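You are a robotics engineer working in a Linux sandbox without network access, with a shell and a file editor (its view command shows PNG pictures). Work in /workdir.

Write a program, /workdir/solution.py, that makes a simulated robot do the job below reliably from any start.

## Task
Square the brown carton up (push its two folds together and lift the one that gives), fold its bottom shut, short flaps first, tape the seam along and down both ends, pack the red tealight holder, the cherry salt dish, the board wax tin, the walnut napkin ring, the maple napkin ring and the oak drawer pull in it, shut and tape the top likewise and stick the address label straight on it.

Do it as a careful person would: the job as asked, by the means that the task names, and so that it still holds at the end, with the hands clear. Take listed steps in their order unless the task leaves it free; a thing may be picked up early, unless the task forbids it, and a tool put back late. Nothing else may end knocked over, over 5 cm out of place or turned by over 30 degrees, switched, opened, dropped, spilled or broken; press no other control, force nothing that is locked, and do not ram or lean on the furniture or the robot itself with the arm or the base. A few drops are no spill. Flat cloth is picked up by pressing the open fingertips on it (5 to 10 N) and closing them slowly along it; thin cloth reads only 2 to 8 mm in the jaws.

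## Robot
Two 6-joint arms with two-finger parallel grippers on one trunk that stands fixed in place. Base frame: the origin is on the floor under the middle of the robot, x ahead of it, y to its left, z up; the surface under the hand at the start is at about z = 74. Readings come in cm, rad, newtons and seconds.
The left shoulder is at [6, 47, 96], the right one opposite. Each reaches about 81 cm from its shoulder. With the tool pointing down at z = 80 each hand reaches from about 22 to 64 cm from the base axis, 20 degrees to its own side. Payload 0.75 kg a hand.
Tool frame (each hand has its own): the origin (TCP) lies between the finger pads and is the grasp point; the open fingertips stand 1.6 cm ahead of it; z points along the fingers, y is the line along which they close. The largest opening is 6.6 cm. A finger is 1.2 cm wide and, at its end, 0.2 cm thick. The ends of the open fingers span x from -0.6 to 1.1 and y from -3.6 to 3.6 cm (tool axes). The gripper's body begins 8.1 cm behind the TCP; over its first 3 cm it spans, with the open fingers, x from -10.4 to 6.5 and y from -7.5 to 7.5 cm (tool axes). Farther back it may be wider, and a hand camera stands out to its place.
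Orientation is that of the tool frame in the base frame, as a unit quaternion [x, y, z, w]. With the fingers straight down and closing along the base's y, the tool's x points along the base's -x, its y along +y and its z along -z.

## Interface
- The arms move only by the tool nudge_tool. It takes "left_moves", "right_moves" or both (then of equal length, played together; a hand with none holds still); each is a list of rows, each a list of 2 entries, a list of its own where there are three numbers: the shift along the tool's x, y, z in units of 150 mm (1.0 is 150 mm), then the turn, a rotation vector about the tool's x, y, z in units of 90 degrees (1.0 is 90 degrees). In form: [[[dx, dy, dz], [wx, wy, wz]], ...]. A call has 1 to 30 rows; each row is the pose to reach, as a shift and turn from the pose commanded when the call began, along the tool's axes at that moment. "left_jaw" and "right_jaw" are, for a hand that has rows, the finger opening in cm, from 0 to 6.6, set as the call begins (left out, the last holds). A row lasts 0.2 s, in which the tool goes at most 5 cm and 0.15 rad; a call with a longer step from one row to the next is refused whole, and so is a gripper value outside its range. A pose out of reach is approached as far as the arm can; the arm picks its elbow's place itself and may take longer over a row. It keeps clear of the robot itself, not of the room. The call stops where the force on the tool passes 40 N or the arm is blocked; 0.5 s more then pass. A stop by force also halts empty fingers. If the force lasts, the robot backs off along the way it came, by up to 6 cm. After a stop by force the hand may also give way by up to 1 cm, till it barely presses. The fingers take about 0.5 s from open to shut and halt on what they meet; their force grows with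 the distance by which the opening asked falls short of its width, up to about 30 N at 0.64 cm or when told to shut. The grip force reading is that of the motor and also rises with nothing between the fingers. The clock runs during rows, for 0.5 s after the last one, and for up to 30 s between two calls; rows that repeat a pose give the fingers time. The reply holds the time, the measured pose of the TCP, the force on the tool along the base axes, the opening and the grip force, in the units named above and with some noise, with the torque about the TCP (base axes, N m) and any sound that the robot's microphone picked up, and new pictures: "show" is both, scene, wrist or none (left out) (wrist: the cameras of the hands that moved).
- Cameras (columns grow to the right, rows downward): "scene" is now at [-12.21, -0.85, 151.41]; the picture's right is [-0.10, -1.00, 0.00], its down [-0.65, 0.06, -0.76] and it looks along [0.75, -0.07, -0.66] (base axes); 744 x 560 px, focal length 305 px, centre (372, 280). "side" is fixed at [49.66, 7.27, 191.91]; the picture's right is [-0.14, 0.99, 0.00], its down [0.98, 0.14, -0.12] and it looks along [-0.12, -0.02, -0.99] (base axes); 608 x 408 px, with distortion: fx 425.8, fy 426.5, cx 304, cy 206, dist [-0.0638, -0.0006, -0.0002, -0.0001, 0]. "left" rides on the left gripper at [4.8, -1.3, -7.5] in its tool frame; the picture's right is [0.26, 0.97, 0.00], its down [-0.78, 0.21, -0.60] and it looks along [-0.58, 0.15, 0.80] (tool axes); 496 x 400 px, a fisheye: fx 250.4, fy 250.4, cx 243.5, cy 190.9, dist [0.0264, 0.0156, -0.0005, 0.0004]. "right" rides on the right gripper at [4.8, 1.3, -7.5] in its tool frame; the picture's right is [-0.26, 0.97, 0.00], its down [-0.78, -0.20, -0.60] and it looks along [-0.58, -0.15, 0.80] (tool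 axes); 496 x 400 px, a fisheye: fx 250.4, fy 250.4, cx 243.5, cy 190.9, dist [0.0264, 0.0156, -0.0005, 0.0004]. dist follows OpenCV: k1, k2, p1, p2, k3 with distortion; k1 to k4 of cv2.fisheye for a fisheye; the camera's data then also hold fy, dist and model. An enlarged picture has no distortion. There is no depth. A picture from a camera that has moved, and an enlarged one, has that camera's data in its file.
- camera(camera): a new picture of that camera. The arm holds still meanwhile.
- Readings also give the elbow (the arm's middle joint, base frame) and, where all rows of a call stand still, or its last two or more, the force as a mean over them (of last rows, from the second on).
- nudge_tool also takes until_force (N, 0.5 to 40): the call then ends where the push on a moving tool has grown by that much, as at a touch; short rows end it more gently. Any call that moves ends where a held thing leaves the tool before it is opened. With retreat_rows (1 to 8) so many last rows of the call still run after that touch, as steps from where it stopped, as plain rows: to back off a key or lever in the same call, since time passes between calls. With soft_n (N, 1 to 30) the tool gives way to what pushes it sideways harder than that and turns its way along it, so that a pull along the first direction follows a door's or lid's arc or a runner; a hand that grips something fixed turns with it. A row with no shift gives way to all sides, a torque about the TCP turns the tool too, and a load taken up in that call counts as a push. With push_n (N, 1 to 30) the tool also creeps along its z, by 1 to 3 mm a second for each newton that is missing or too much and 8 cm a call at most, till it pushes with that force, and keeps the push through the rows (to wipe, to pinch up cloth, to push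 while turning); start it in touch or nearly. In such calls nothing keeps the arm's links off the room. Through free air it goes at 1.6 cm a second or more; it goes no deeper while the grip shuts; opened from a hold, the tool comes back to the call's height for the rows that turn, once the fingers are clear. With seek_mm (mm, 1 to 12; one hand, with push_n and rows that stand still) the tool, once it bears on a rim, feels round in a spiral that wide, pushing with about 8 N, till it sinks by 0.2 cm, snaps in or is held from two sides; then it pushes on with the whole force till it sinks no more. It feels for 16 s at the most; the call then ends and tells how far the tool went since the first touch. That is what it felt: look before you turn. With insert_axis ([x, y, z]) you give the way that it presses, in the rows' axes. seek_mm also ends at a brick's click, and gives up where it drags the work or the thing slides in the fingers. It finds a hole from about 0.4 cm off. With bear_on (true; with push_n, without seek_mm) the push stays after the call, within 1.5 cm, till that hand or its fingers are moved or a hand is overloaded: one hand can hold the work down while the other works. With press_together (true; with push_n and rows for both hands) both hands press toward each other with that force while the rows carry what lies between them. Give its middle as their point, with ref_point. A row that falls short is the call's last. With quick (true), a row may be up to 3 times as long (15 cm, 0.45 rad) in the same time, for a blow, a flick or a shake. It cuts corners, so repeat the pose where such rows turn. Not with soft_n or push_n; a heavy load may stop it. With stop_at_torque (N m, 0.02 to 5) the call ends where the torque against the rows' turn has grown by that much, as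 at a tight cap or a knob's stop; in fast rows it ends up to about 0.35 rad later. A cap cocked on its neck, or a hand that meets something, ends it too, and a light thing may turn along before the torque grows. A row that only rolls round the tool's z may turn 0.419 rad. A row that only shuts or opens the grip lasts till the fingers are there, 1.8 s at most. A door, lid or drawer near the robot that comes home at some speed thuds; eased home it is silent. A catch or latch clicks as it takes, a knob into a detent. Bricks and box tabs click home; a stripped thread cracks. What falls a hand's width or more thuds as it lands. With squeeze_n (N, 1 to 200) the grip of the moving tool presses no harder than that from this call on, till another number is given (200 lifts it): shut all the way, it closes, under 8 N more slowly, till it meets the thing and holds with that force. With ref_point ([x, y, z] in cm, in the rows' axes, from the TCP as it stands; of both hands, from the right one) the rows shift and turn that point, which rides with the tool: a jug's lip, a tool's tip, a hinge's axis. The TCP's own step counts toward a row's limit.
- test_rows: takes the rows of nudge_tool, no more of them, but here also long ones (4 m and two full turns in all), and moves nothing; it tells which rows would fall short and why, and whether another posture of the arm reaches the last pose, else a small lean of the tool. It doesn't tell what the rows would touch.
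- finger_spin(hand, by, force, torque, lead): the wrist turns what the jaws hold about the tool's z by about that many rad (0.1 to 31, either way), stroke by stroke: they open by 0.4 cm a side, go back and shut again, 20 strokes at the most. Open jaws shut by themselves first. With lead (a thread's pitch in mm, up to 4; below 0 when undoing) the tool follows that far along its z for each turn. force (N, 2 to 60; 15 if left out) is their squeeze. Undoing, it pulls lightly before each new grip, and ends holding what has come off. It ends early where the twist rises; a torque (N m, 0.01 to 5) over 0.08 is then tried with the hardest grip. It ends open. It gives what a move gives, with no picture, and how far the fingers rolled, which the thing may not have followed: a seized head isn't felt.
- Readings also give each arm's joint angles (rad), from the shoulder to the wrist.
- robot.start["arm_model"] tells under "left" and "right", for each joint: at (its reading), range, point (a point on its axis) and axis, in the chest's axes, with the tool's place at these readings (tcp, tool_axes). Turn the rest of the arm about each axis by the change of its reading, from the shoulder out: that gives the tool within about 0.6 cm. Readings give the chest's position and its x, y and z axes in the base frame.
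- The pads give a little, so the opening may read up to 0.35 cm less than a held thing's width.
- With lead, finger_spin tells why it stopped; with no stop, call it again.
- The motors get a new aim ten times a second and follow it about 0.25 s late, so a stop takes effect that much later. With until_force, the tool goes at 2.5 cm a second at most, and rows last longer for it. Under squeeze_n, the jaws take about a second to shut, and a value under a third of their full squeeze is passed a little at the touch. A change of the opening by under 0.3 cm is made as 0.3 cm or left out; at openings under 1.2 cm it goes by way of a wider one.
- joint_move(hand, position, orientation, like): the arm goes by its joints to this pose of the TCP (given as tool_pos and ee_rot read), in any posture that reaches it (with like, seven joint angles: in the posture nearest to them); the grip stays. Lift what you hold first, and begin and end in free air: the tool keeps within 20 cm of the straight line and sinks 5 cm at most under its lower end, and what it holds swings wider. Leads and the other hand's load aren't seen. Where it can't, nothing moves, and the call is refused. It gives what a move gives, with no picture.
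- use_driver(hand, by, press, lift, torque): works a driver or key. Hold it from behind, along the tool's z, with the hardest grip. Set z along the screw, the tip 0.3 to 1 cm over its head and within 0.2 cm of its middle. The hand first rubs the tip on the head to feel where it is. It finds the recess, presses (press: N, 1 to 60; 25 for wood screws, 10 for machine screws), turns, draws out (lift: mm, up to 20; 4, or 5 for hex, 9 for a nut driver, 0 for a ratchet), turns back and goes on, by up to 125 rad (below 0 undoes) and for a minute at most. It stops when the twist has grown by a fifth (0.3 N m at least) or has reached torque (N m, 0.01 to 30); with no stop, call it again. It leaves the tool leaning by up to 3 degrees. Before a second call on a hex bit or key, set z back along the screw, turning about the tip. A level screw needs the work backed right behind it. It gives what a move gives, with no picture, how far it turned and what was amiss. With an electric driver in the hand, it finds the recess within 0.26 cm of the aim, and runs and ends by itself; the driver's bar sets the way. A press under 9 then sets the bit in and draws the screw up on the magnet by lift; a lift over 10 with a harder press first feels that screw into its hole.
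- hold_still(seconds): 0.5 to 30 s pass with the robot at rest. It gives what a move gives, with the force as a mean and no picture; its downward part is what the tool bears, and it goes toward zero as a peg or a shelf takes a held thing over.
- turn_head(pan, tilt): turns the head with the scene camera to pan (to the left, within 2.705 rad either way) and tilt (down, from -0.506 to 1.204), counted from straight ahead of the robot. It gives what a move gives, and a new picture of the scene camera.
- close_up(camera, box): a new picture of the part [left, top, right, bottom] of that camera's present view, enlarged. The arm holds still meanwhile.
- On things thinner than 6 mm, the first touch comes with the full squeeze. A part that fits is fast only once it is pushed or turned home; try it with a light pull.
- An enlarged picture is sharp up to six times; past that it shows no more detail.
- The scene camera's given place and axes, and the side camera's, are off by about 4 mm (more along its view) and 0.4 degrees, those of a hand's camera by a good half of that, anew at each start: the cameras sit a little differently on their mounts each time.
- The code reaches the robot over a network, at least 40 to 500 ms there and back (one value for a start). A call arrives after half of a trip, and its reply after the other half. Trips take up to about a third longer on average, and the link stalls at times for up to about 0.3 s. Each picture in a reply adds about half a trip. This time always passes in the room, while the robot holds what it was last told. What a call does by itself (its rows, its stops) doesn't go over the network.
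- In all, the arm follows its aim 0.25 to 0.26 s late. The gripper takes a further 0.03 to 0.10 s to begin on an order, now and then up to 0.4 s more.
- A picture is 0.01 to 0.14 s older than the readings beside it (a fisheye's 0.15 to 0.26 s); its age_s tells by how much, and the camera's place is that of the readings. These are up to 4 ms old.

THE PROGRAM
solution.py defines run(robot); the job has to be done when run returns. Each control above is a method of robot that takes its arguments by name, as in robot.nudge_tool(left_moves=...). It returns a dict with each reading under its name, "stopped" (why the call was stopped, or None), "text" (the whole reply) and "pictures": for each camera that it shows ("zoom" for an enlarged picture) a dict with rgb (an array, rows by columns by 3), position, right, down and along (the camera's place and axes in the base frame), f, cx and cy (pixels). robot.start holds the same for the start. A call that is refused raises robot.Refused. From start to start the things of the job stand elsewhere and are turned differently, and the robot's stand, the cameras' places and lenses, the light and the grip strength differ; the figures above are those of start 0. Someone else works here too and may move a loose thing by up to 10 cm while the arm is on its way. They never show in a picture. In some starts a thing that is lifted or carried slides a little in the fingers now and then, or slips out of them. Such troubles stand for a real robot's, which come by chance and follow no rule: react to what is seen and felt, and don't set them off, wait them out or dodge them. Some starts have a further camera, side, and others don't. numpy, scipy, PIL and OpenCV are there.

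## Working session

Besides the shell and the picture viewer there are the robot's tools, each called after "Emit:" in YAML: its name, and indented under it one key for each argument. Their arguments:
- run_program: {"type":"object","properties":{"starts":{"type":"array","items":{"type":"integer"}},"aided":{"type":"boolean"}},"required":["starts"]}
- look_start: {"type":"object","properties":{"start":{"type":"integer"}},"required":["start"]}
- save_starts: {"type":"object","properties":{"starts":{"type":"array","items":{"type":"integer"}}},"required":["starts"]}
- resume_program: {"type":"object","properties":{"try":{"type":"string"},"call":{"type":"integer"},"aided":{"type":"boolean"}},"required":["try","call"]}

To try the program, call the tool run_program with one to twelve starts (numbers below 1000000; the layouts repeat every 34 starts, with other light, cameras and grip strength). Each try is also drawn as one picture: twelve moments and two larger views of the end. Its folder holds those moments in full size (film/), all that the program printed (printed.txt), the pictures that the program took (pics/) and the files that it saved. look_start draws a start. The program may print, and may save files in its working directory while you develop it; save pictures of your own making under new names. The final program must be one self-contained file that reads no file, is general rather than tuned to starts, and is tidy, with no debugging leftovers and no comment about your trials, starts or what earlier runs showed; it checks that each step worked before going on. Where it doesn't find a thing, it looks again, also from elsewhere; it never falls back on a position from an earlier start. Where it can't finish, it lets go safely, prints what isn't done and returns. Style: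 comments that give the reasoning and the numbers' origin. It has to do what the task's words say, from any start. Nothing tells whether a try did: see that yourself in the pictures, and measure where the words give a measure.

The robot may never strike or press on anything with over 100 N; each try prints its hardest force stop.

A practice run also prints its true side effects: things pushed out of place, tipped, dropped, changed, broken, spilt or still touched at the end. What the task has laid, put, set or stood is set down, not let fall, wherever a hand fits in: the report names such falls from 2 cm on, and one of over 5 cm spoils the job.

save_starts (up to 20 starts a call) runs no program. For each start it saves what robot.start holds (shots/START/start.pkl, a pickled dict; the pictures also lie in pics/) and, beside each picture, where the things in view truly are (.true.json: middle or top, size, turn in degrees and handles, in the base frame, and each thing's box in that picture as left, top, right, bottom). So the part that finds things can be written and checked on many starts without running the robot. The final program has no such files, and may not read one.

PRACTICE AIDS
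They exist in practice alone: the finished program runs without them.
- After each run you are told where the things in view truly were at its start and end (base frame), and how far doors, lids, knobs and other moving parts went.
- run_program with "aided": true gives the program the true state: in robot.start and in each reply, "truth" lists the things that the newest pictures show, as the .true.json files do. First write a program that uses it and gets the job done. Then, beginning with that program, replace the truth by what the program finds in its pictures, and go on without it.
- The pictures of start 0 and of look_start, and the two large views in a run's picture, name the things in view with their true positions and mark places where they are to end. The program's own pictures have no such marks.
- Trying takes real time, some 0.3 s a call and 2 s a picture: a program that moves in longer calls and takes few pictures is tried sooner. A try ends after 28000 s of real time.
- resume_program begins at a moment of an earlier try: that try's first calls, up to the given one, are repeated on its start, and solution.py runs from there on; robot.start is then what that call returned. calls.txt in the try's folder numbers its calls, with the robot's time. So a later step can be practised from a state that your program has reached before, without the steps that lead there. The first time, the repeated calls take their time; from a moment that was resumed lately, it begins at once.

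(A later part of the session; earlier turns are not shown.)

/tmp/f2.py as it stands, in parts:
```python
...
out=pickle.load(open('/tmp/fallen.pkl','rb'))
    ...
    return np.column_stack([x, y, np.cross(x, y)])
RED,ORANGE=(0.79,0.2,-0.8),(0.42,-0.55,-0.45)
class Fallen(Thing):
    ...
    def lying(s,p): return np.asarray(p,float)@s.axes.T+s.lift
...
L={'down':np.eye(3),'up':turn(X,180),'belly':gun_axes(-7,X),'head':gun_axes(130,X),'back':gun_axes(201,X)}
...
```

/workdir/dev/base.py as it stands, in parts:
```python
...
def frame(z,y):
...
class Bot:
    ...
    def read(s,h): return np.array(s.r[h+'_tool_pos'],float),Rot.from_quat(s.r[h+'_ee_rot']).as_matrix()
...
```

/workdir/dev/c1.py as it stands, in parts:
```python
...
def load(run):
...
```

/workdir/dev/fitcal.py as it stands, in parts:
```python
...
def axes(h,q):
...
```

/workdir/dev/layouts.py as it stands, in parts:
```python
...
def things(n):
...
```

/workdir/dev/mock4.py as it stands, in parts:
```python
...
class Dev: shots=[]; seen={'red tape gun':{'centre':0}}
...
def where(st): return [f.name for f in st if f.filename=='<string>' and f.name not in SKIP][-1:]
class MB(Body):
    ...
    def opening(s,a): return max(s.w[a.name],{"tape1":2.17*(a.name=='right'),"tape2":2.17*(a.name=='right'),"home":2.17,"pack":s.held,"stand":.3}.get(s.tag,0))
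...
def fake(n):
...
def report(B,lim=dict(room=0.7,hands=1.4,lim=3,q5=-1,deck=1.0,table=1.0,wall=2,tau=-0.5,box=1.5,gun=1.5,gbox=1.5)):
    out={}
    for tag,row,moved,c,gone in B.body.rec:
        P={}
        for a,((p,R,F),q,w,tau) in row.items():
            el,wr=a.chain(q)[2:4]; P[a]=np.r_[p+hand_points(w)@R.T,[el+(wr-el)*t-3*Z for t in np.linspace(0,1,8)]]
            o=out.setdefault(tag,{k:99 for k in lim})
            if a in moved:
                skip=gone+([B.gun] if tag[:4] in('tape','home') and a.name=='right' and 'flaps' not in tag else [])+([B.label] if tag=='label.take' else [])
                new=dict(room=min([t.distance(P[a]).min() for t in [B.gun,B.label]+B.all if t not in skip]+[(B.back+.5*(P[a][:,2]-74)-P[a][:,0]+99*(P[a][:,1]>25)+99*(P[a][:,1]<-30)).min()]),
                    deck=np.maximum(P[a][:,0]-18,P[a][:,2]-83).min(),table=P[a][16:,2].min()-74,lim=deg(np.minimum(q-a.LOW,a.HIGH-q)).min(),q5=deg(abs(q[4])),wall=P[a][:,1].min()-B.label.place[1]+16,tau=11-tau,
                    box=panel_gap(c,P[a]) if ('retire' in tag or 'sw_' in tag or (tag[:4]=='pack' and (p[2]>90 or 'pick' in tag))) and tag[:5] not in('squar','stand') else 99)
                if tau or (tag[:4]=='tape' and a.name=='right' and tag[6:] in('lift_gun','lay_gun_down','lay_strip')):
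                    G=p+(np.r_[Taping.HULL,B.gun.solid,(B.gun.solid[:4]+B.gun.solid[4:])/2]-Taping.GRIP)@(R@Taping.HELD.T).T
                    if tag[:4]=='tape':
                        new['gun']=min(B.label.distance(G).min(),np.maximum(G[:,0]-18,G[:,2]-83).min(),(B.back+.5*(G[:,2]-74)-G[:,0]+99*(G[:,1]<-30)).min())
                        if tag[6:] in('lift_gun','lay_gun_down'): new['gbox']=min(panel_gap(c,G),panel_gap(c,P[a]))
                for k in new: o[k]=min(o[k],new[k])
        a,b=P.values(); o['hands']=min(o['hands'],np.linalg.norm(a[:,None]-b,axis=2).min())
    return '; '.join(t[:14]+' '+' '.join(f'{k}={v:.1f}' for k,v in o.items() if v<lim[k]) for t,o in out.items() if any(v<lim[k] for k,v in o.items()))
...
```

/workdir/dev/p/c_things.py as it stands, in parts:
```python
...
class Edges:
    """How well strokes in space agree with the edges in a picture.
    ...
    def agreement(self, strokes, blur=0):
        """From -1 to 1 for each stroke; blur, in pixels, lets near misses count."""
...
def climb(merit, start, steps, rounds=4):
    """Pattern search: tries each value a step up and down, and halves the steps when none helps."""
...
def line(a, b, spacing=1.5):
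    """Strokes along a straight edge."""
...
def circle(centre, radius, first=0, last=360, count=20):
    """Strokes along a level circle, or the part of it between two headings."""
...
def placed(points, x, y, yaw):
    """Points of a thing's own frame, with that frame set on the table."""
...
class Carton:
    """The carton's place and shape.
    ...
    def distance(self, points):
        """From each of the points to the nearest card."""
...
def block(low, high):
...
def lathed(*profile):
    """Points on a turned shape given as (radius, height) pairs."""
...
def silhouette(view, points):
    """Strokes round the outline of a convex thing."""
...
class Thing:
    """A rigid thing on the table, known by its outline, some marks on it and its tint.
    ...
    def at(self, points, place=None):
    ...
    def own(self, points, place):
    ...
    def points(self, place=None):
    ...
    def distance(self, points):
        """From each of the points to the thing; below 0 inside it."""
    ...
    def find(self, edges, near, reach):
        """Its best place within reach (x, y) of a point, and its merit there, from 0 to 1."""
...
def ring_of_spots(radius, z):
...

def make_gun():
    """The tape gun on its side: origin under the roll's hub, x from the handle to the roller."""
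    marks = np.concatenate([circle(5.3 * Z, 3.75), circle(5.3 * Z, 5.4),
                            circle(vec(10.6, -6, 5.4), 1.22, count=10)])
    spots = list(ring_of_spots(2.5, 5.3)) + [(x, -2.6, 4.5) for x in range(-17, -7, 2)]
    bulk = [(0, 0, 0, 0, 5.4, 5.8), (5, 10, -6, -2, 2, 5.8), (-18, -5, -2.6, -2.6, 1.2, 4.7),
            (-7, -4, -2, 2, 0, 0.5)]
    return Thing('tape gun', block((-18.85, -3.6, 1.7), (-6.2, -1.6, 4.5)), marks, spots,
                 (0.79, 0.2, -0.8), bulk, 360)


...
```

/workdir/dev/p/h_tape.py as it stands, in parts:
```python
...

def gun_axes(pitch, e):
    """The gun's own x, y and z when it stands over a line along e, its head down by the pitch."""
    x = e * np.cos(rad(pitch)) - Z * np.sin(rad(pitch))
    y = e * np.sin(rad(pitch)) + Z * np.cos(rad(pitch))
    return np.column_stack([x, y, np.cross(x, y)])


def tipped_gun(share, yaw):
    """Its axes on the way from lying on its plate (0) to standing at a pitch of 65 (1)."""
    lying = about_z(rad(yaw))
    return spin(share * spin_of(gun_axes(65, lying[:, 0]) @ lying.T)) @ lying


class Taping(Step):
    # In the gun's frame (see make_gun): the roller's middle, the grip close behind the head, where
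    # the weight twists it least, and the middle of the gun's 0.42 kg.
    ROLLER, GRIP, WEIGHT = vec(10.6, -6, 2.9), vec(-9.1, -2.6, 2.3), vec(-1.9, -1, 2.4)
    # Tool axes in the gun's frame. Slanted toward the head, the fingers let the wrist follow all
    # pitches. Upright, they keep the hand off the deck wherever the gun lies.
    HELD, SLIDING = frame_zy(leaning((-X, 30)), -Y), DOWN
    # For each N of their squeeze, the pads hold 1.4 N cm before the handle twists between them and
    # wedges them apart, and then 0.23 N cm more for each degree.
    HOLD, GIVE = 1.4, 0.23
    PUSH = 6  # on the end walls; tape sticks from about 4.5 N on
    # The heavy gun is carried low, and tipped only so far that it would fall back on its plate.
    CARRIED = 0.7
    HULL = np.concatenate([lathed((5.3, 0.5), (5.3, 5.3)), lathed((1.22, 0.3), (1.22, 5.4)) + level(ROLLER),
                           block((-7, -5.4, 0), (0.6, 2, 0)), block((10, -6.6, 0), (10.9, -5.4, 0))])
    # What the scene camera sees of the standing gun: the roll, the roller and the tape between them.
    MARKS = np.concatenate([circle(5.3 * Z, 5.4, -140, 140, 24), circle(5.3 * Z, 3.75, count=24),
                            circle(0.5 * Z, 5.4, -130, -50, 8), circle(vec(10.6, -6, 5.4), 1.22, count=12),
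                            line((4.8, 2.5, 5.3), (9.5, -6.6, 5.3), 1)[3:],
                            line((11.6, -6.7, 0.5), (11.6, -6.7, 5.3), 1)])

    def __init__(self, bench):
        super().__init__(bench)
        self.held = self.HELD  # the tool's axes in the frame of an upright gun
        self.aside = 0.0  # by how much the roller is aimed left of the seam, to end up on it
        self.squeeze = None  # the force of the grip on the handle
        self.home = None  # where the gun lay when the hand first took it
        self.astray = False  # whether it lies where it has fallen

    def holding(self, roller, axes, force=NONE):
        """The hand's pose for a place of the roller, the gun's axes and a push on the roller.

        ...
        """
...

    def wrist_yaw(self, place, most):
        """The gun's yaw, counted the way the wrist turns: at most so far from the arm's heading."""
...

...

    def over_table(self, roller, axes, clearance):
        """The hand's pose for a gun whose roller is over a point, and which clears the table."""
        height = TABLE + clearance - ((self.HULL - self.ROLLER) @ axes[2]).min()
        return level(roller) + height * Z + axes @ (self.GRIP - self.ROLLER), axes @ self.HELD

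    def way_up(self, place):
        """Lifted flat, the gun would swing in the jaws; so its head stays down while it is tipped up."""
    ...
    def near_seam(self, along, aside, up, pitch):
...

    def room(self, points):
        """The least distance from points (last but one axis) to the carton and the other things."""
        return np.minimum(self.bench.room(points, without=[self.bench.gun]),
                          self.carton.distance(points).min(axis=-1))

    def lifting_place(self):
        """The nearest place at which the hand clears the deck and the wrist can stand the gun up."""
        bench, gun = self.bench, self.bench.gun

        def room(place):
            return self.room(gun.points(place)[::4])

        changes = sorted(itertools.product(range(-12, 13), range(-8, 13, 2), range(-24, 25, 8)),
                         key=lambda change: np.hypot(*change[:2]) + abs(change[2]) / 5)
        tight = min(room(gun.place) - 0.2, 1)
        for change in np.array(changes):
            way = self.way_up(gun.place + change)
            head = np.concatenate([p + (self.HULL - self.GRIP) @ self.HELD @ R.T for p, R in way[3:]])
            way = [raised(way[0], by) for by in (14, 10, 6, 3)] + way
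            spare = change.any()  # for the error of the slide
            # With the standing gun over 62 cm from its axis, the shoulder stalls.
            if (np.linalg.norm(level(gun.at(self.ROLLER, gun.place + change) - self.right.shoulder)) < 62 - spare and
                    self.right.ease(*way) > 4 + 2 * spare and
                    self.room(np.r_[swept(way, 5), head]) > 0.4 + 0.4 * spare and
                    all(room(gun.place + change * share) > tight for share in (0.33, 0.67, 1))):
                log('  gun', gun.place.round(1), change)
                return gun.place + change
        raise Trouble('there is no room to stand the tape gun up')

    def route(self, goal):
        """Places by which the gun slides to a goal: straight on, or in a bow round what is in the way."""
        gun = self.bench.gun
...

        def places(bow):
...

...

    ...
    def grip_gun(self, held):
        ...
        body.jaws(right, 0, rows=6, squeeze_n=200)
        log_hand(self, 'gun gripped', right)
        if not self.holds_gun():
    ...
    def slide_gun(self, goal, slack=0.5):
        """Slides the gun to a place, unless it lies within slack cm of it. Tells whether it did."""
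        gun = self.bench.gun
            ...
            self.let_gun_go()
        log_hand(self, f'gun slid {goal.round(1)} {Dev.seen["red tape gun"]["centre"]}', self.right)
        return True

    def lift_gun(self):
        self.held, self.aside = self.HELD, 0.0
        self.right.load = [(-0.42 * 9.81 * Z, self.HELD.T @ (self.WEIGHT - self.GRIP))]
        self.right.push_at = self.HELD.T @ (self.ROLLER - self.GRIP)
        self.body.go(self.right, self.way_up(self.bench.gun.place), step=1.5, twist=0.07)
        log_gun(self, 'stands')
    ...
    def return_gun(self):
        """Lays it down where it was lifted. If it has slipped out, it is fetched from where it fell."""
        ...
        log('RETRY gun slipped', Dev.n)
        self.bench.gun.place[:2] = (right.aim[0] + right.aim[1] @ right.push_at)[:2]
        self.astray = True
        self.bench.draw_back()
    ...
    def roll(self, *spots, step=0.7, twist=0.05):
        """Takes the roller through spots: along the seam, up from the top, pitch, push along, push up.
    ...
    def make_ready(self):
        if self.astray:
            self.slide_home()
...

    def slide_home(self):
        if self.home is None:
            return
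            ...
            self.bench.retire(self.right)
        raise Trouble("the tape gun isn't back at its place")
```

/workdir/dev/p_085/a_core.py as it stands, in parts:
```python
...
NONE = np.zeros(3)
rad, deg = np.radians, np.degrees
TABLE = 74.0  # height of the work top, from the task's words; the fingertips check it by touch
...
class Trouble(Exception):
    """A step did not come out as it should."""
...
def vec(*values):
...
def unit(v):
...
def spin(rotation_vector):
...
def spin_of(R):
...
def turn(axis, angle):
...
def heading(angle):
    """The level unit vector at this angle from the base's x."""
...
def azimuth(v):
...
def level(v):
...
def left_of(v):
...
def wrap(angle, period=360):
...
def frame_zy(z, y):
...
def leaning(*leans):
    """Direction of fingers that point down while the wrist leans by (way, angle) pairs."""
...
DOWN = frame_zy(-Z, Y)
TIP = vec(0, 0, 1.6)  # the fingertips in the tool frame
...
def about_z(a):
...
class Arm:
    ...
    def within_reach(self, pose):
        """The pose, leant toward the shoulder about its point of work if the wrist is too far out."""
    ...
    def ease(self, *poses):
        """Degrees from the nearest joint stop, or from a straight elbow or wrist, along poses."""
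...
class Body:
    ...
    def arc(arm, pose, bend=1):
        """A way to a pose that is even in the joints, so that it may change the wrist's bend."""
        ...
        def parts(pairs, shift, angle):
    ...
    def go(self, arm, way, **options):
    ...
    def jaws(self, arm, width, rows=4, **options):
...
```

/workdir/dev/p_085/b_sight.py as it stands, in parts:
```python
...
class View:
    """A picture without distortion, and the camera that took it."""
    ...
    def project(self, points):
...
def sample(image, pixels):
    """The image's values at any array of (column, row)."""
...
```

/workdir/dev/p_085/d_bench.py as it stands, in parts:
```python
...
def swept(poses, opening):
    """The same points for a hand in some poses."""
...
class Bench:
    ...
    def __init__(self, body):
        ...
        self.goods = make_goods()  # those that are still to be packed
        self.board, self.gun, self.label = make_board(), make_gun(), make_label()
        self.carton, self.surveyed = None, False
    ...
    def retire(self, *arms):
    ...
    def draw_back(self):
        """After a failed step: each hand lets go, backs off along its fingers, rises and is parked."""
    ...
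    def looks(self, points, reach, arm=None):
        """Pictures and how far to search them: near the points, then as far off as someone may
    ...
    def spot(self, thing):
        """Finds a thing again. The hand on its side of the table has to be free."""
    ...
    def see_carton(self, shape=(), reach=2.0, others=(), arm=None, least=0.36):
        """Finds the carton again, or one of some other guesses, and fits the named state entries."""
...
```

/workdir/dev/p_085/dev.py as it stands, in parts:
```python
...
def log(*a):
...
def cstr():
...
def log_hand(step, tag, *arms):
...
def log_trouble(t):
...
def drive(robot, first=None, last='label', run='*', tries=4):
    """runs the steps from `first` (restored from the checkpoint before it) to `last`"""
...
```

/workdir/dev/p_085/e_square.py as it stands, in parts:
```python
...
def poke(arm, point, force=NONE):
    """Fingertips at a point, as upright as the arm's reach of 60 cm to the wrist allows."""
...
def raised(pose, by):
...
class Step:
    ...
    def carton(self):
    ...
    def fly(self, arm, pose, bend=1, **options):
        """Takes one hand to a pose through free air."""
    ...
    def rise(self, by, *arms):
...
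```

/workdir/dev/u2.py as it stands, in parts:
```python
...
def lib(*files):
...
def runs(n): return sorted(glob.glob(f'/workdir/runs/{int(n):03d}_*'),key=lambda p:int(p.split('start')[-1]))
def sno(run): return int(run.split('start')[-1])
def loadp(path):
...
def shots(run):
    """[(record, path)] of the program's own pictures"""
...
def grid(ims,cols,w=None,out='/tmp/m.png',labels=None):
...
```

View /tmp/m.png

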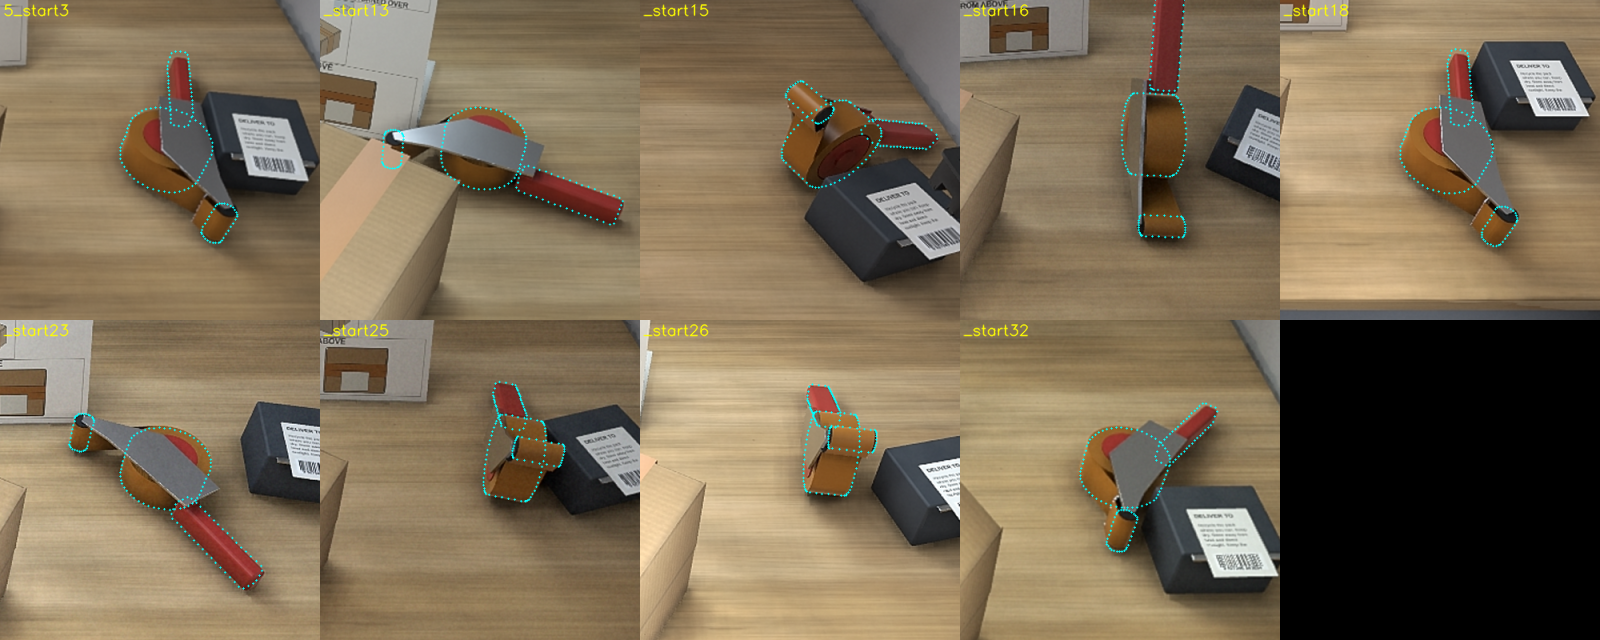

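```bash
cd /workdir/dev; export PYTHONPATH=.:$PYTHONPATH; python3 - <<'E'
s=open('/tmp/f2.py').read()
s=s.replace("(0.42,-0.55,-0.45)","(0.24,-0.39,-0.42)")
s=s[:s.index("ims=[]")]+'''
T=Fallen(L['up']); D=[]
for i,pl in ((0,(46.4,-37.6,166.6)),(1,(59.8,-21.2,62)),(4,(42.5,-36.6,166.6)),(5,(58.2,-36.7,26.2)),(8,(67.5,-36.2,136))):
    D.append((Edges(View(loadp(out[i][2]))),pl))
def poly(v):
    P=np.c_[v[:12].reshape(6,2),np.full(6,v[12])]; return np.concatenate([a+((np.arange(n)[:,None]+vec(.4,.6))/n)[...,None]*(b-a) for a,b,n in zip(P,np.roll(P,-1,0),(5,4,10,1,11,7))])
v=vec(-7,2,-7,-3.9,-3,-5.4,10.6,-6.7,11,-5.4,.6,2,-.2)
for blur,st in ((5,.8),(2,.4),(1,.15)):
    v,f=climb(lambda v:np.mean([E.agreement(T.at(T.lying(poly(v)),pl),blur).mean() for E,pl in D]),v,[st]*13,3); print(v.round(1),f)
'''
open('/tmp/f3.py','w').write(s)
E
OMP_NUM_THREADS=1 python3 /tmp/f3.py | tail -3
```

```text
[-7.2  1.2 -6.4 -4.5 -4.  -4.8  8.6 -6.1  5.8 -0.8  3.4  1.8 -0.2] 0.3543625186641857
[-7.5  1.3 -7.3 -4.3 -3.2 -4.7  8.6 -6.1  5.3 -0.8  2.9  1.6  0. ] 0.6057940174951744
[-7.5  1.4 -7.3 -4.3 -2.8 -4.7  7.8 -5.9  5.2 -0.8  3.   1.5  0. ] 0.7457822523995834
```

```bash
cd /workdir/dev; export PYTHONPATH=.:$PYTHONPATH; cat > /tmp/f4.py <<'E'
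from u2 import *
g=lib('a_core.py','b_sight.py','c_things.py'); globals().update(g)
ims=[]
def ortho(v,pl,z,mirror):
    xs,ys=np.meshgrid(np.arange(2,16,.03),np.arange(4,-10,-.03))
    P=np.stack([xs,ys*mirror,0*xs+z],-1); im=sample(v.rgb,v.project(placed(P,*pl))).clip(0,255).astype(np.uint8)
    for x in range(4,16,2):
        for y in range(-8,4,2): cv2.circle(im,(int((x-2)/.03),int((4-y)/.03)),2,(0,255,255) if (x,y)!=(10,-6) else (255,0,255),-1)
    return im
B=pickle.load(open('/workdir/runs/087_start33/ck_tape1.pkl','rb'))[0]
import re
pl=eval(open('/workdir/runs/087_start33/places.txt').read())['tape gun']
best=None
for r,f in shots('/workdir/runs/087_start33')[:40]:
    if 'zoom' not in f: continue
    v=View(loadp(f),(B.errors*np.r_[np.zeros(22),.4,.4,.6,rad([.4,.4,.4])])[22:]); c=v.project(placed(NONE,*pl))
    if np.abs(c-v.size/2).max()<130 and v.f>1400 and r['reading']['right_tool_pos'][2]>100: best=v
ims.append(ortho(best,pl,5.4,1))
v=View(loadp('/workdir/runs/085_start23/pics/311_zoom.png')); ims.append(ortho(v,(58.2,-36.7,26.2),5.4,-1))
v=View(loadp('/workdir/runs/085_start18/pics/'+sorted(f for f in os.listdir('/workdir/runs/085_start18/pics') if f.endswith('zoom.png'))[-4])); ims.append(ortho(v,(42.5,-36.6,166.6),5.4,-1))
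grid(ims,3)
E
python3 /tmp/f4.py
```

```text
(no output)
```

View /tmp/m.png

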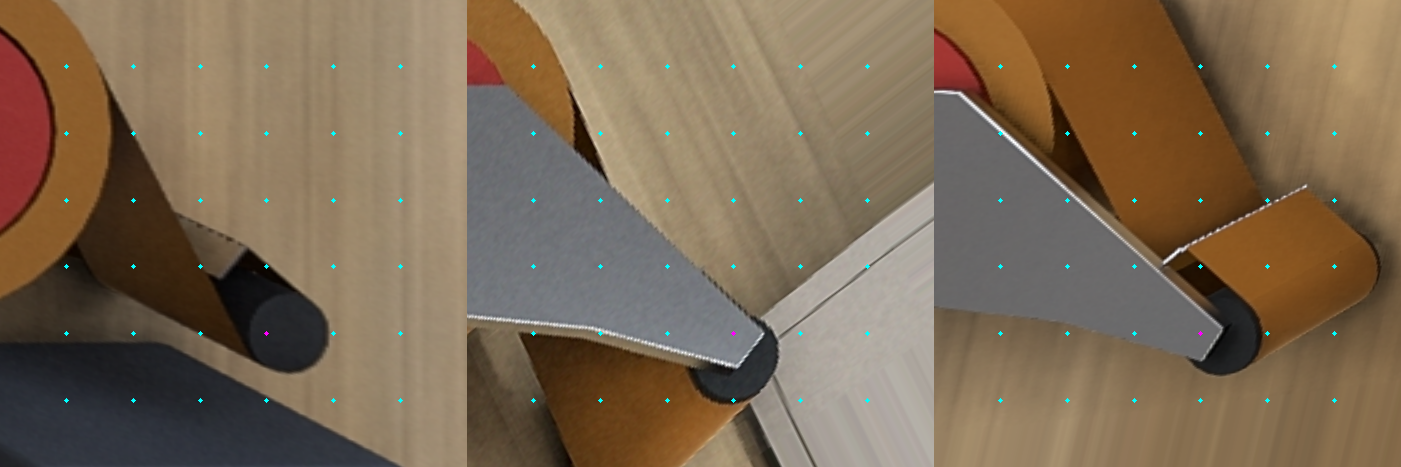

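```bash
cd /workdir/dev/p; python3 - <<'E'
s=open('c_things.py').read()
def rep(a,b):
    global s
    assert s.count(a)==1,a
    s=s.replace(a,b)
rep('''def make_gun():
    """The tape gun on its side: origin under the roll's hub, x from the handle to the roller."""
''','''# The tape gun's frame is that in which it lies on its side plate: the origin is under the roll's
# hub, and x points from the handle to the roller.
ROLLER = vec(10.6, -6, 2.9)
HEAD = [lathed((5.4, 0.5), (5.4, 5.3)), lathed((1.22, 0.3), (1.22, 5.4)) + level(ROLLER),
        np.array([(-7.4, 1.4, 0), (-7.4, -4.3, 0), (10.1, -6.8, 0), (10.7, -5.9, 0), (3, 1.4, 0)])]
HANDLE = block((-18.85, -3.6, 1.7), (-6.2, -1.6, 4.5))
RED, ORANGE = (0.79, 0.2, -0.8), (0.24, -0.39, -0.42)  # of the handle and of the tape


def make_gun():
''')
rep('''    return Thing('tape gun', block((-18.85, -3.6, 1.7), (-6.2, -1.6, 4.5)), marks, spots,
                 (0.79, 0.2, -0.8), bulk, 360)
''','''    return Thing('tape gun', HANDLE, marks, spots, RED, bulk, 360)


class FallenGun(Thing):
    """The gun at rest with its axes turned, known by the outlines of its parts."""

    def __init__(self, axes):
        self.axes = axes
        self.lift = -(np.concatenate(HEAD + [HANDLE]) @ axes[2]).min() * Z
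        self.parts = [self.lying(part) for part in HEAD + [HANDLE]]
        spots = [*ring_of_spots(5, 2.9), ROLLER - Z, ROLLER + Z] + [(x, -2.6, 3.1) for x in range(-18, -7, 2)]
        super().__init__('tape gun', np.concatenate(self.parts), np.zeros((0, 2, 3)), self.lying(spots),
                         [ORANGE] * 12 + [RED] * 6, [], 360)

    def lying(self, points):
        return np.asarray(points, float) @ self.axes.T + self.lift

    def strokes(self, view, place):
        return np.concatenate([silhouette(view, self.at(part, place)) for part in self.parts])
''')
rep("circle(vec(10.6, -6, 5.4), 1.22, count=10)","circle(ROLLER + 2.5 * Z, 1.22, count=10)")
open('c_things.py','w').write(s)
E
cat > h_gun.py <<'E'


# ---------------------------------------------------------------------------------------------
# Handling the tape gun
# ---------------------------------------------------------------------------------------------

def gun_axes(pitch, e):
    """The gun's own x, y and z when it stands over a line along e, its head down by the pitch."""
    x = e * np.cos(rad(pitch)) - Z * np.sin(rad(pitch))
    y = e * np.sin(rad(pitch)) + Z * np.cos(rad(pitch))
    return np.column_stack([x, y, np.cross(x, y)])


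def tipped_gun(share, yaw):
    """Its axes on the way from lying on its plate (0) to standing at a pitch of 65 (1)."""
    lying = about_z(rad(yaw))
    return spin(share * spin_of(gun_axes(65, lying[:, 0]) @ lying.T)) @ lying


def by_size(*ranges):
    """All changes of x, y and yaw in these ranges, the smallest first; 5 degrees count as 1 cm."""
    return np.array(sorted(itertools.product(*ranges), key=lambda c: np.hypot(c[0], c[1]) + abs(c[2]) / 5))


class GunHandling(Step):
    """Slides the lying gun about with the right hand, and gets it back if it has fallen."""

    # In the gun's frame: the grip close behind the head, where the weight twists it least, a grip
    # at the handle's end, and the middle of the gun's 0.42 kg.
    GRIP, END, MIDDLE = vec(-9.1, -2.6, 2.3), vec(-15.5, -2.6, 3.1), vec(-1.9, -1, 2.4)
    WEIGHT = -0.42 * 9.81 * Z
    HULL = np.concatenate(HEAD)

    def __init__(self, bench):
        super().__init__(bench)
        self.gun = bench.gun
        self.home = None     # where it lay when the hand first took it
        self.fell_at = None  # where it has left the fingers, until it is found on its plate again

    def room(self, points):
        """The least distance from points (last but one axis) to the carton and the other things."""
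        return np.minimum(self.bench.room(points, without=[self.gun]),
                          self.carton.distance(points).min(axis=-1))

    def wrist_yaw(self, point, yaw, most):
        """A yaw of the hand at a point, counted the way the wrist turns from the arm's heading."""
        outward = azimuth(point - self.right.shoulder)
        return outward + np.clip(wrap(yaw - outward), -most, most)

    def hand_at(self, point, yaw, held=DOWN):
        return point, about_z(rad(self.wrist_yaw(point, yaw, 165))) @ held

    def at_handle(self, place, held=DOWN):
        return self.hand_at(placed(self.GRIP, *place), place[2], held)

    def holds_gun(self):
        return 1.5 < self.body.opening(self.right) < 3.2  # the handle is 2.2 cm wide, the roller 2.4

    def take(self, pose, squeeze=200):
        body, right = self.body, self.right
        self.fly(right, raised(pose, 14), right_jaw=5)
        body.go(right, [raised(pose, 8), raised(pose, 4.5), pose], step=1.5)
        body.jaws(right, 0, rows=6, squeeze_n=squeeze)
        log_hand(self, 'gun gripped', right)
        if not self.holds_gun():
            self.let_gun_go()
            raise Trouble('the fingers missed the tape gun')

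    def grip_gun(self, held=DOWN):
        seen = None
        while seen is None or np.abs(self.gun.place - seen)[:2].max() > 1.5:
            seen = self.gun.place
            self.fly(self.right, raised(self.at_handle(seen, held), 14), right_jaw=5)
            self.bench.spot(self.gun)
        self.take(self.at_handle(self.gun.place, held))
        if self.home is None:
            self.home = self.gun.place.copy()

    def let_gun_go(self):
        self.right.load, self.right.push_at = [], TIP
        self.body.jaws(self.right, 5, squeeze_n=200)
        self.rise(14, self.right)

    def drag(self, way):
        """Moves the gun over the table, which rubs with about 2 N, and lets it go."""
        try:
            rubbed = [(p, R, 2 * unit(last[0] - p)) for last, (p, R) in zip(way, way[1:])]
            self.body.go(self.right, rubbed + way[-1:], step=1, twist=0.06)
        finally:
            self.let_gun_go()

    def route(self, goal):
        """Places by which the gun slides to a goal: straight on, or in a bow round what is in the way."""
        gun = self.gun
        start, goal = (vec(x, y, self.wrist_yaw(placed(self.GRIP, x, y, yaw), yaw, 180))
                       for x, y, yaw in (gun.place, goal))
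        shares = np.linspace(0, 1, 16)[:, None]
        waves = np.sin(np.pi * shares * (1, 2))
        outline = np.concatenate([self.HULL[::2], gun.solid, gun.spots, swept([(self.GRIP, DOWN)], 2.2)[::2]])
        steps = vec(4, 4, 20, 2, 2, 10)

        def places(bow):
            return start + shares * (goal - start) + waves @ bow.reshape(2, 3)

        def merit(bow):
            room = self.room(np.array([gun.at(outline, place) for place in places(bow)]))
            on_table = places(bow)[:, 0] - self.bench.front - 6
            return np.minimum(np.minimum(room, on_table), 1.5).sum() - 0.5 * np.abs(bow / steps).sum()

        across = left_of(goal - start) / max(np.linalg.norm(level(goal - start)), 1)
        bows = [climb(merit, np.r_[by * across, NONE], steps, 3) for by in (0, -12, 12)]
        return places(max(bows, key=lambda pair: pair[1])[0])

    def slide_gun(self, goal, slack=0.5):
        """Slides the gun to a place, unless it lies within slack cm of it. Tells whether it did."""
        if np.abs(self.gun.points(goal) - self.gun.points()).max() < slack:
            return False
        self.grip_gun()
        self.drag([self.at_handle(place) for place in self.route(goal)])
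        self.gun.place = goal.copy()
        log_hand(self, f'gun slid {goal.round(1)} {Dev.seen["red tape gun"]["centre"]}', self.right)
        return True

    def slide_home(self):
        if self.home is None:
            return
        if self.fell_at is not None:
            self.recover()
        for _ in range(3):
            self.bench.spot(self.gun)
            if not self.slide_gun(self.home, 2):
                return
            self.bench.retire(self.right)
        raise Trouble("the tape gun isn't back at its place")

    # ----- after a fall -----

    def find_fallen(self):
        """It rests on its plate, on its roll, or on edge on two of handle, roller and roll."""
        guns = [FallenGun(axes) for axes in (np.eye(3), turn(X, 180), *(gun_axes(p, X) for p in (-7, 130, 201)))]

        def likeliest(edges, near, reach):
            merits = []
            for gun in guns:
                gun.place, merit = gun.find(edges, near, reach)
                merits.append(merit)
            log('  fallen', np.round(merits, 2), guns[np.argmax(merits)].place.round(1), Dev.truth.get('red tape gun'))
            return guns[np.argmax(merits)] if max(merits) > 0.22 else None

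        gun = likeliest(self.bench.edges(block((25, -68, TABLE), (80, 25, TABLE))), vec(52, -22), (28, 46))
        near = gun.place[:2] if gun else self.fell_at[:2]
        for edges, reach in self.bench.looks(vec(*near, TABLE) + block((-8, -8, 0), (8, 8, 8)), 8.0, self.right):
            gun = likeliest(edges, near, (reach, reach))
            if gun:
                return gun
        raise Trouble("the fallen tape gun can't be seen")

    def topple(self, gun):
        """Pushes over a gun that stands on edge: onto its plate, if there is room on that side."""
        x, _, z = gun.solid.T

        def at_roll(side, by):  # so far beside the middle of the roll's upper half
            return poke(self.right, gun.at(gun.lift + vec(0, side * by - 2.9, 3.8)))

        def room(side):
            lying = gun.at(np.column_stack([x, side * (z + 2.9) - 2.9, 0 * z + 3]))
            return min(self.room(np.r_[lying, swept([at_roll(side, -5.5)], 0)]), 0) + 2 * side

        side = max((1, -1), key=room)
        self.fly(self.right, raised(at_roll(side, -7), 14), right_jaw=0)
        self.body.go(self.right, [at_roll(side, -5.5), at_roll(side, 3.5)], step=1)
        self.rise(12, self.right)

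    def handle_grip(self, gun, place):
        """The hand's pose at the handle of a gun that lies flat, or None if it can't get there."""
        if gun.axes[2, 2] > 0:
            pose = self.at_handle(place)
        else:
            pose = self.hand_at(gun.at(gun.lying(self.END), place), place[2] + 180)
        leant = self.right.within_reach(pose)
        if leant[1][2, 2] < -np.cos(rad(22)) and self.right.ease(leant) > 0 and self.room(swept([leant], 5)) > 0.3:
            return pose
        return None

    def tow(self, gun):
        """Pulls a gun by its roller to where the hand can get at its handle."""
        # The blade and the plate lie behind the roller, on a line 37 degrees off the gun's axis.
        ahead = azimuth(gun.axes @ heading(-37))

        def hand(place, flip):
            pose = self.hand_at(gun.at(gun.lying(ROLLER), place), place[2] + ahead + flip)
            return self.right.within_reach(pose)

        def room(place, flip):
            return self.room(np.r_[gun.points(place)[::2], swept([hand(place, flip)], 5)])

        for change in by_size(range(-28, 13, 4), range(-28, 29, 4), range(-90, 91, 15)):
            places = gun.place + np.linspace(0, 1, 7)[:, None] * change
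            if all(self.handle_grip(gun, places[-1] + (more, 0, 0)) for more in (0, 2)):
                for flip in (0, 180):
                    way, tight = [hand(place, flip) for place in places], min(room(gun.place, flip), 1) - 0.5
                    if tight > -2 and self.right.ease(*way) > 0 and all(room(at, flip) > tight for at in places):
                        log('  tow', change, flip, round(tight, 1))
                        self.take(way[0])
                        self.drag(way)
                        return
        raise Trouble('the fallen tape gun is out of reach')

    def turn_gun_over(self, gun):
        """Held lightly by its handle's end, it swings head down; then it is laid on its other side."""
        body, right = self.body, self.right
        outline = np.concatenate([HANDLE, self.HULL, self.HULL + 6 * X, swept([(self.END, DOWN)], 5)])
        place, _ = climb(lambda at: min(self.room(placed(outline, *at)), 3) - np.abs(at - self.home).sum() / 20,
                         self.home, (2, 2, 6), 2)
        end, upright = self.hand_at(placed(self.END, *place), place[2])

        def lowered(angle, tilt, spare=0):  # the head is 26 cm from the grip, and is dragged a little
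            point = end + 30 * (1 - np.cos(rad(angle))) * heading(place[2]) + (26 * np.sin(rad(angle)) + spare) * Z
            return point, turn(heading(place[2] + 90), -tilt) @ upright

        p, R = self.handle_grip(gun, gun.place)
        self.take((p, R), squeeze=12)
        right.load = [(self.WEIGHT, NONE)]
        body.go(right, [(p + ahead * heading(gun.place[2]) + up * Z, R)
                        for ahead, up in ((2, 12), (8, 22), (14, 33))], step=2)
        log_hand(self, f'hangs {Dev.seen["red tape gun"]}', right)
        body.go(right, body.arc(right, lowered(68, 0, 9)), step=2, twist=0.1, hold=2)
        body.jaws(right, 0, squeeze_n=200)  # now the pads hold it at some 25 degrees from plumb
        body.go(right, lowered(68, 40, 4), step=1.5, twist=0.07)
        log_hand(self, f'tilted {place.round()} {Dev.seen["red tape gun"]}', right)
        body.go(right, [lowered(angle, 0.6 * angle) for angle in (68, 55, 40, 20, 0)], step=1.5, twist=0.07)
        self.let_gun_go()

    def recover(self):
        """Gets the fallen gun to lie on its plate with its handle in reach."""
        for _ in range(6):
            self.bench.retire(self.right)
            gun = self.find_fallen()
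            self.gun.place = gun.place
            if abs(gun.axes[2, 2]) < 0.5:
                self.topple(gun)
            elif not self.handle_grip(gun, gun.place):
                self.tow(gun)
            elif gun.axes[2, 2] < 0:
                self.turn_gun_over(gun)
            else:
                self.fell_at = None
                return
        raise Trouble("the fallen tape gun won't lie on its plate")
E
python3 - <<'E'
s=open('h_tape.py').read()
def rep(a,b):
    global s
    assert s.count(a)>=1,a
    s=s.replace(a,b)
def cut(a,b,new=''):
    global s
    i=s.index(a); j=s.index(b,i) if b else len(s); s=s[:i]+new+s[j:]
cut('def gun_axes(','    # For each N of their squeeze','''class Taping(GunHandling):
    # Tool axes in the gun's frame. Slanted toward the head, the fingers let the wrist follow all pitches.
    HELD = frame_zy(leaning((-X, 30)), -Y)
''')
cut('    HULL = ','    # What the scene camera')
rep("circle(vec(10.6, -6, 5.4), 1.22, count=12)","circle(ROLLER + 2.5 * Z, 1.22, count=12)")
cut('        self.home = None','\n    def holding')
cut('    def wrist_yaw','    def over_table')
cut('    def room(self','    def lifting_place')
cut('    def lifting_place','    def lift_gun','''    def lifting_place(self):
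        """The nearest place at which the hand clears the deck and the wrist can stand the gun up."""
        gun = self.gun

        def room(place):
            return self.room(gun.points(place)[::4])

        tight = min(room(gun.place) - 0.2, 1)
        for change in by_size(range(-12, 13), range(-8, 13, 2), range(-24, 25, 8)):
            way = self.way_up(gun.place + change)
            head = np.concatenate([p + (self.HULL - self.GRIP) @ self.HELD @ R.T for p, R in way[3:]])
            way = [raised(way[0], by) for by in (14, 10, 6, 3)] + way
            spare = change.any()  # for the error of the slide
            # With the standing gun over 62 cm from its axis, the shoulder stalls.
            if (np.linalg.norm(level(gun.at(ROLLER, gun.place + change) - self.right.shoulder)) < 62 - spare and
                    self.right.ease(*way) > 4 + 2 * spare and
                    self.room(np.r_[swept(way, 5), head]) > 0.4 + 0.4 * spare and
                    all(room(gun.place + change * share) > tight for share in (0.33, 0.67, 1))):
                log('  gun', gun.place.round(1), change)
                return gun.place + change
        raise Trouble('there is no room to stand the tape gun up')

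''')
rep('''        self.held, self.aside = self.HELD, 0.0
        self.right.load = [(-0.42 * 9.81 * Z, self.HELD.T @ (self.WEIGHT - self.GRIP))]
''','''        self.held, self.aside = self.HELD, 0.0
        self.squeeze = np.clip(self.body.reading['right_grasp_force'], 23, 30)  # where HOLD and GIVE apply
        self.right.load = [(self.WEIGHT, self.HELD.T @ (self.MIDDLE - self.GRIP))]
''')
rep('self.ROLLER','ROLLER'); rep('self.bench.gun.place[:2] = (right.aim[0] + right.aim[1] @ right.push_at)[:2]\n        self.astray = True','self.fell_at = right.aim[0] + right.aim[1] @ right.push_at')
rep('self.bench.gun','self.gun')
rep('if self.astray:','if self.fell_at is not None:')
cut('\n    def slide_home',None)
open('h_tape.py','w').write(s)
E
cat > x7.py <<'E'
def drops(bench, t):
    body, right, gun = bench.body, bench.body.right, bench.gun; Dev.tag = 'drops'
    rng = np.random.default_rng(int(abs(gun.place[0]) * 1000))
    for k in range(4):
        try:
            c = bench.carton
            t.make_ready(); t.grip_gun(t.HELD); t.lift_gun()
            way = [right.aim, t.near_seam(17, -16, 1, 70), t.near_seam(17, -4, 4, 87), t.near_seam(17, 0, 3, 88), t.near_seam(14.1, 0, -5, 94), t.near_seam(13.1, 0, -5, 105)]
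            u = rng.uniform(0, 4.99); i = int(u); a, b = way[i], way[i + 1]
            mid = lambda s: (a[0] + (b[0] - a[0]) * s, a[1] @ spin(spin_of(a[1].T @ b[1]) * s))
            body.go(right, way[1:i + 1] + [mid(u - i)], step=2.5, twist=0.06)
            log('DROP', round(u, 2))
            with suppress(Halted): body.go(right, mid(min(u - i + 0.15, 1)), step=1.5, twist=0.06, hold=3, right_jaw=3.2)
            body.jaws(right, 0)
            t.return_gun()
            for _ in range(2):
                if t.fell_at is not None or np.abs(gun.place - t.home)[:2].max() > 2:
                    try: bench.draw_back(); t.slide_home(); break
                    except Trouble as x: log_trouble(x)
            if t.fell_at is not None: log('LOST', Dev.n); break
            bench.see_carton(reach=4); log('BACK', Dev.n, cstr())
        except Trouble as x:
            log_trouble(x); break
_init = Taping.__init__
def init(self, bench): _init(self, bench); Dev.taping = self
Taping.__init__ = init
def run(robot):
    bench = drive(robot, last='tape1', tries=3)
    try: drops(bench, Dev.taping); bench.draw_back()
    except Exception:
        import traceback; log('CRASH', traceback.format_exc())
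E
cd ..; sed -i 's/Taping.GRIP)@/Taping.GRIP)@/' mock4.py; OMP_NUM_THREADS=1 python3 mock4.py 3 12 24 2>&1 | sed 's/\[[0-9, -]*\] gun/gun/' | cut -c1-200; sed -n 1,30p p/h_tape.py; tail -22 p/h_tape.py
```

```text
3 gun[[6, 0, -8]] lab[-15.0, 30.0] over.quarter_t room=0.4
12 gun[[0, 4, -16]] lab[-20.0, 30.0] tape1.lift_gun gun=1.4; tape1.lay_gun_ gun=1.4; pack.pick box=1.4; tape2.lift_gun gun=1.4; tape2.lay_gun_ gun=1.4
24 gun[[7, -2, 0]] lab[-35.0, 30.0] over.quarter_t room=0.4; label.take deck=0.7


# ---------------------------------------------------------------------------------------------
# Taping
# ---------------------------------------------------------------------------------------------

class Taping(GunHandling):
    # Tool axes in the gun's frame. Slanted toward the head, the fingers let the wrist follow all pitches.
    HELD = frame_zy(leaning((-X, 30)), -Y)
    # For each N of their squeeze, the pads hold 1.4 N cm before the handle twists between them and
    # wedges them apart, and then 0.23 N cm more for each degree.
    HOLD, GIVE = 1.4, 0.23
    PUSH = 6  # on the end walls; tape sticks from about 4.5 N on
    # The heavy gun is carried low, and tipped only so far that it would fall back on its plate.
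    CARRIED = 0.7
    # What the scene camera sees of the standing gun: the roll, the roller and the tape between them.
    MARKS = np.concatenate([circle(5.3 * Z, 5.4, -140, 140, 24), circle(5.3 * Z, 3.75, count=24),
                            circle(0.5 * Z, 5.4, -130, -50, 8), circle(ROLLER + 2.5 * Z, 1.22, count=12),
                            line((4.8, 2.5, 5.3), (9.5, -6.6, 5.3), 1)[3:],
                            line((11.6, -6.7, 0.5), (11.6, -6.7, 5.3), 1)])

    def __init__(self, bench):
        super().__init__(bench)
        self.held = self.HELD  # the tool's axes in the frame of an upright gun
        self.aside = 0.0  # by how much the roller is aimed left of the seam, to end up on it
        self.squeeze = None  # the force of the grip on the handle

    def holding(self, roller, axes, force=NONE):
        """The hand's pose for a place of the roller, the gun's axes and a push on the roller.

                 'the near end': self.end_taped(scene, -e)}
        bare = [part for part, taped in parts.items() if not taped]
        if bare:
            raise Trouble('tape is missing on ' + ' and '.join(bare))

    def make_ready(self):
        if self.fell_at is not None:
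            self.slide_home()
        self.bench.spot(self.gun)
        self.slide_gun(self.lifting_place())

    def run(self):
        """Tapes the flaps that the left hand holds shut."""
        self.grip_gun(self.HELD)
        try:
            self.lift_gun()
            self.lay_strip()
        finally:
            self.return_gun()
        self.rise(3, self.left)
        self.bench.draw_back()
        self.inspect()
```

```bash
cd /workdir/dev; cat > /tmp/g2.py <<'E'
import mock4,time; from mock4 import *
Dev.truth={}
AX=dict(down=np.eye(3),up=turn(X,180),belly=gun_axes(-7,X),head=gun_axes(130,X),back=gun_axes(201,X))
C=[(3,'up',(46.4,-37.6,166.6)),(13,'up',(59.8,-21.2,62)),(15,'back',(67,-56.7,290.6)),(16,'head',(48.3,-31.3,357.2)),(18,'up',(42.5,-36.6,166.6)),(23,'up',(58.2,-36.7,26.2)),(25,'back',(52.2,-36.1,345.2)),(26,'back',(64.3,-29.7,351.2)),(32,'up',(67.5,-36.2,136)),(29,'down',(72,-40,130)),(25,'down',(66,-25,130))]
for n,k,pl in C:
    B=fake(n); B.carton=Carton([40 if n in(22,26) else 36,-2,-34,90,52,88,52,88,0,0,0,0],13.15); B.body.tag='home'; T=Taping(B); T.home=B.gun.place.copy()
    G=FallenGun(AX[k]); G.place=vec(*pl); S=[G]; msg=[]
    T.find_fallen=lambda:S[0]
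    def lg(*a):
        if a[0]=='  tow': S[0].place=S[0].place+a[1]; msg.append(f'tow{a[1:]}')
    g['log']=lg
    def topple(G,f=T.topple):
        f(G); side=np.sign(G.own(B.body.right.aim[0],G.place)[1]+2.9); N=FallenGun(AX['down' if side>0 else 'up']); h=G.at(G.lift+(side*8.3-2.9)*Y)
        ax=about_z(rad(G.place[2]))@turn(X,-90*side)@G.axes; N.place=vec(h[0],h[1],azimuth(ax[:,0])); S[0]=N; msg.append(f'topple{side:.0f}->{N.place.round()}')
    def over(G,f=T.turn_gun_over):
        f(G); N=FallenGun(AX['down']); N.place=T.home.copy(); S[0]=N; msg.append('over')
    T.topple=topple; T.turn_gun_over=over; t0=time.time()
    try: T.recover()
    except Trouble as t: msg.append(f'!{t} {where(traceback.extract_tb(t.__traceback__))}')
    print(n,k,msg,report(B),f'{time.time()-t0:.0f}s')
E
export PYTHONPATH=.:$PYTHONPATH; OMP_NUM_THREADS=1 python3 /tmp/g2.py
```

```text
3 up ['over'] home.take room=0.3 0s
13 up ['over']  0s
15 back ['topple1->[ 72. -55.  90.]', "!the fallen tape gun is out of reach ['tow']"]  2s
16 head ['topple1->[  49.  -26. -133.]']  0s
18 up ['tow(array([ 0,  0, 15]), 0, np.float64(0.3))', 'over']  0s
23 up ['over']  0s
25 back ['topple1->[ 54. -31. 144.]']  0s
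26 back ['topple1->[ 65. -24. 150.]', "!the fallen tape gun is out of reach ['tow']"]  2s
32 up ['tow(array([-8,  4,  0]), 0, np.float64(-1.4))', 'over'] home.take room=-0.9 lim=0.8; home.turn_gun_ lim=1.1 tau=-1.8 0s
29 down ["!the fallen tape gun is out of reach ['tow']"]  2s
25 down ["!the fallen tape gun is out of reach ['tow']"]  3s
```

```bash
cd /workdir/dev; export PYTHONPATH=.:$PYTHONPATH; cat > /tmp/f5.py <<'E'
from u2 import *
g=lib('a_core.py','b_sight.py','c_things.py','d_bench.py'); globals().update(g)
ims=[];lab=[];res={}
for run in runs(87)+runs(84)+runs(83)+runs(79)+runs(78):
    n=sno(run)%34
    if n in res: continue
    for r,f in shots(run)[20:30]:
        d=json.load(open(f[:-4]+'.json'))
        if 'zoom' in f and d['f']<700: break
    v=View(loadp(f))
    xs, ys = np.arange(50, 76.0), np.arange(-30, 21.0)
    P=np.stack(np.meshgrid(xs, ys, TABLE), -1)[:, :, 0]
    tints = sample(v.tints(), v.project(P))
    white = (np.linalg.norm(tints[..., :2] - (-0.17, 0.26), axis=-1) < 0.12) & (tints[..., 2] > -0.15)
    W=P[ndimage.binary_opening(white, np.ones((9, 2)))]
    res[n]=(W[:,0].min(),W[:,1].min(),W[:,1].max()) if len(W) else None
    X_,Y_=np.meshgrid(np.arange(90,50,-.25),np.arange(35,-45,-.25),indexing='ij'); im=sample(v.rgb,v.project(np.stack([X_,Y_,0*X_+74],-1))).clip(0,255).astype(np.uint8).copy()
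    if len(W):
        b,y0,y1=res[n]; cv2.line(im,(int((35-y0)*4),int((90-b)*4)),(int((35-y1)*4),int((90-b)*4)),(255,0,255),2)
    ims.append(im); lab.append(n)
print({k:v and tuple(map(int,v)) for k,v in sorted(res.items())}); grid(ims,6,260,labels=lab)
E
python3 /tmp/f5.py
```

```text
{1: (72, -2, 12), 2: (72, -4, 20), 3: (64, -6, 20), 4: (69, -3, 11), 7: (69, -8, 18), 8: None, 9: (73, -5, 16), 10: (70, -6, 19), 11: (70, -13, 18), 12: None, 13: (70, 3, 17), 14: (70, -2, 11), 15: (69, -9, 17), 16: (67, -15, 11), 17: (70, -2, 20), 18: (69, -12, 14), 19: None, 20: (69, -24, 2), 21: (66, -27, 0), 22: None, 23: (70, -14, 13), 24: (66, -7, 19), 25: (69, -16, 10), 26: None, 28: (71, -9, 17), 29: (68, -14, 13), 31: (72, -6, 19), 32: None, 33: None}
```

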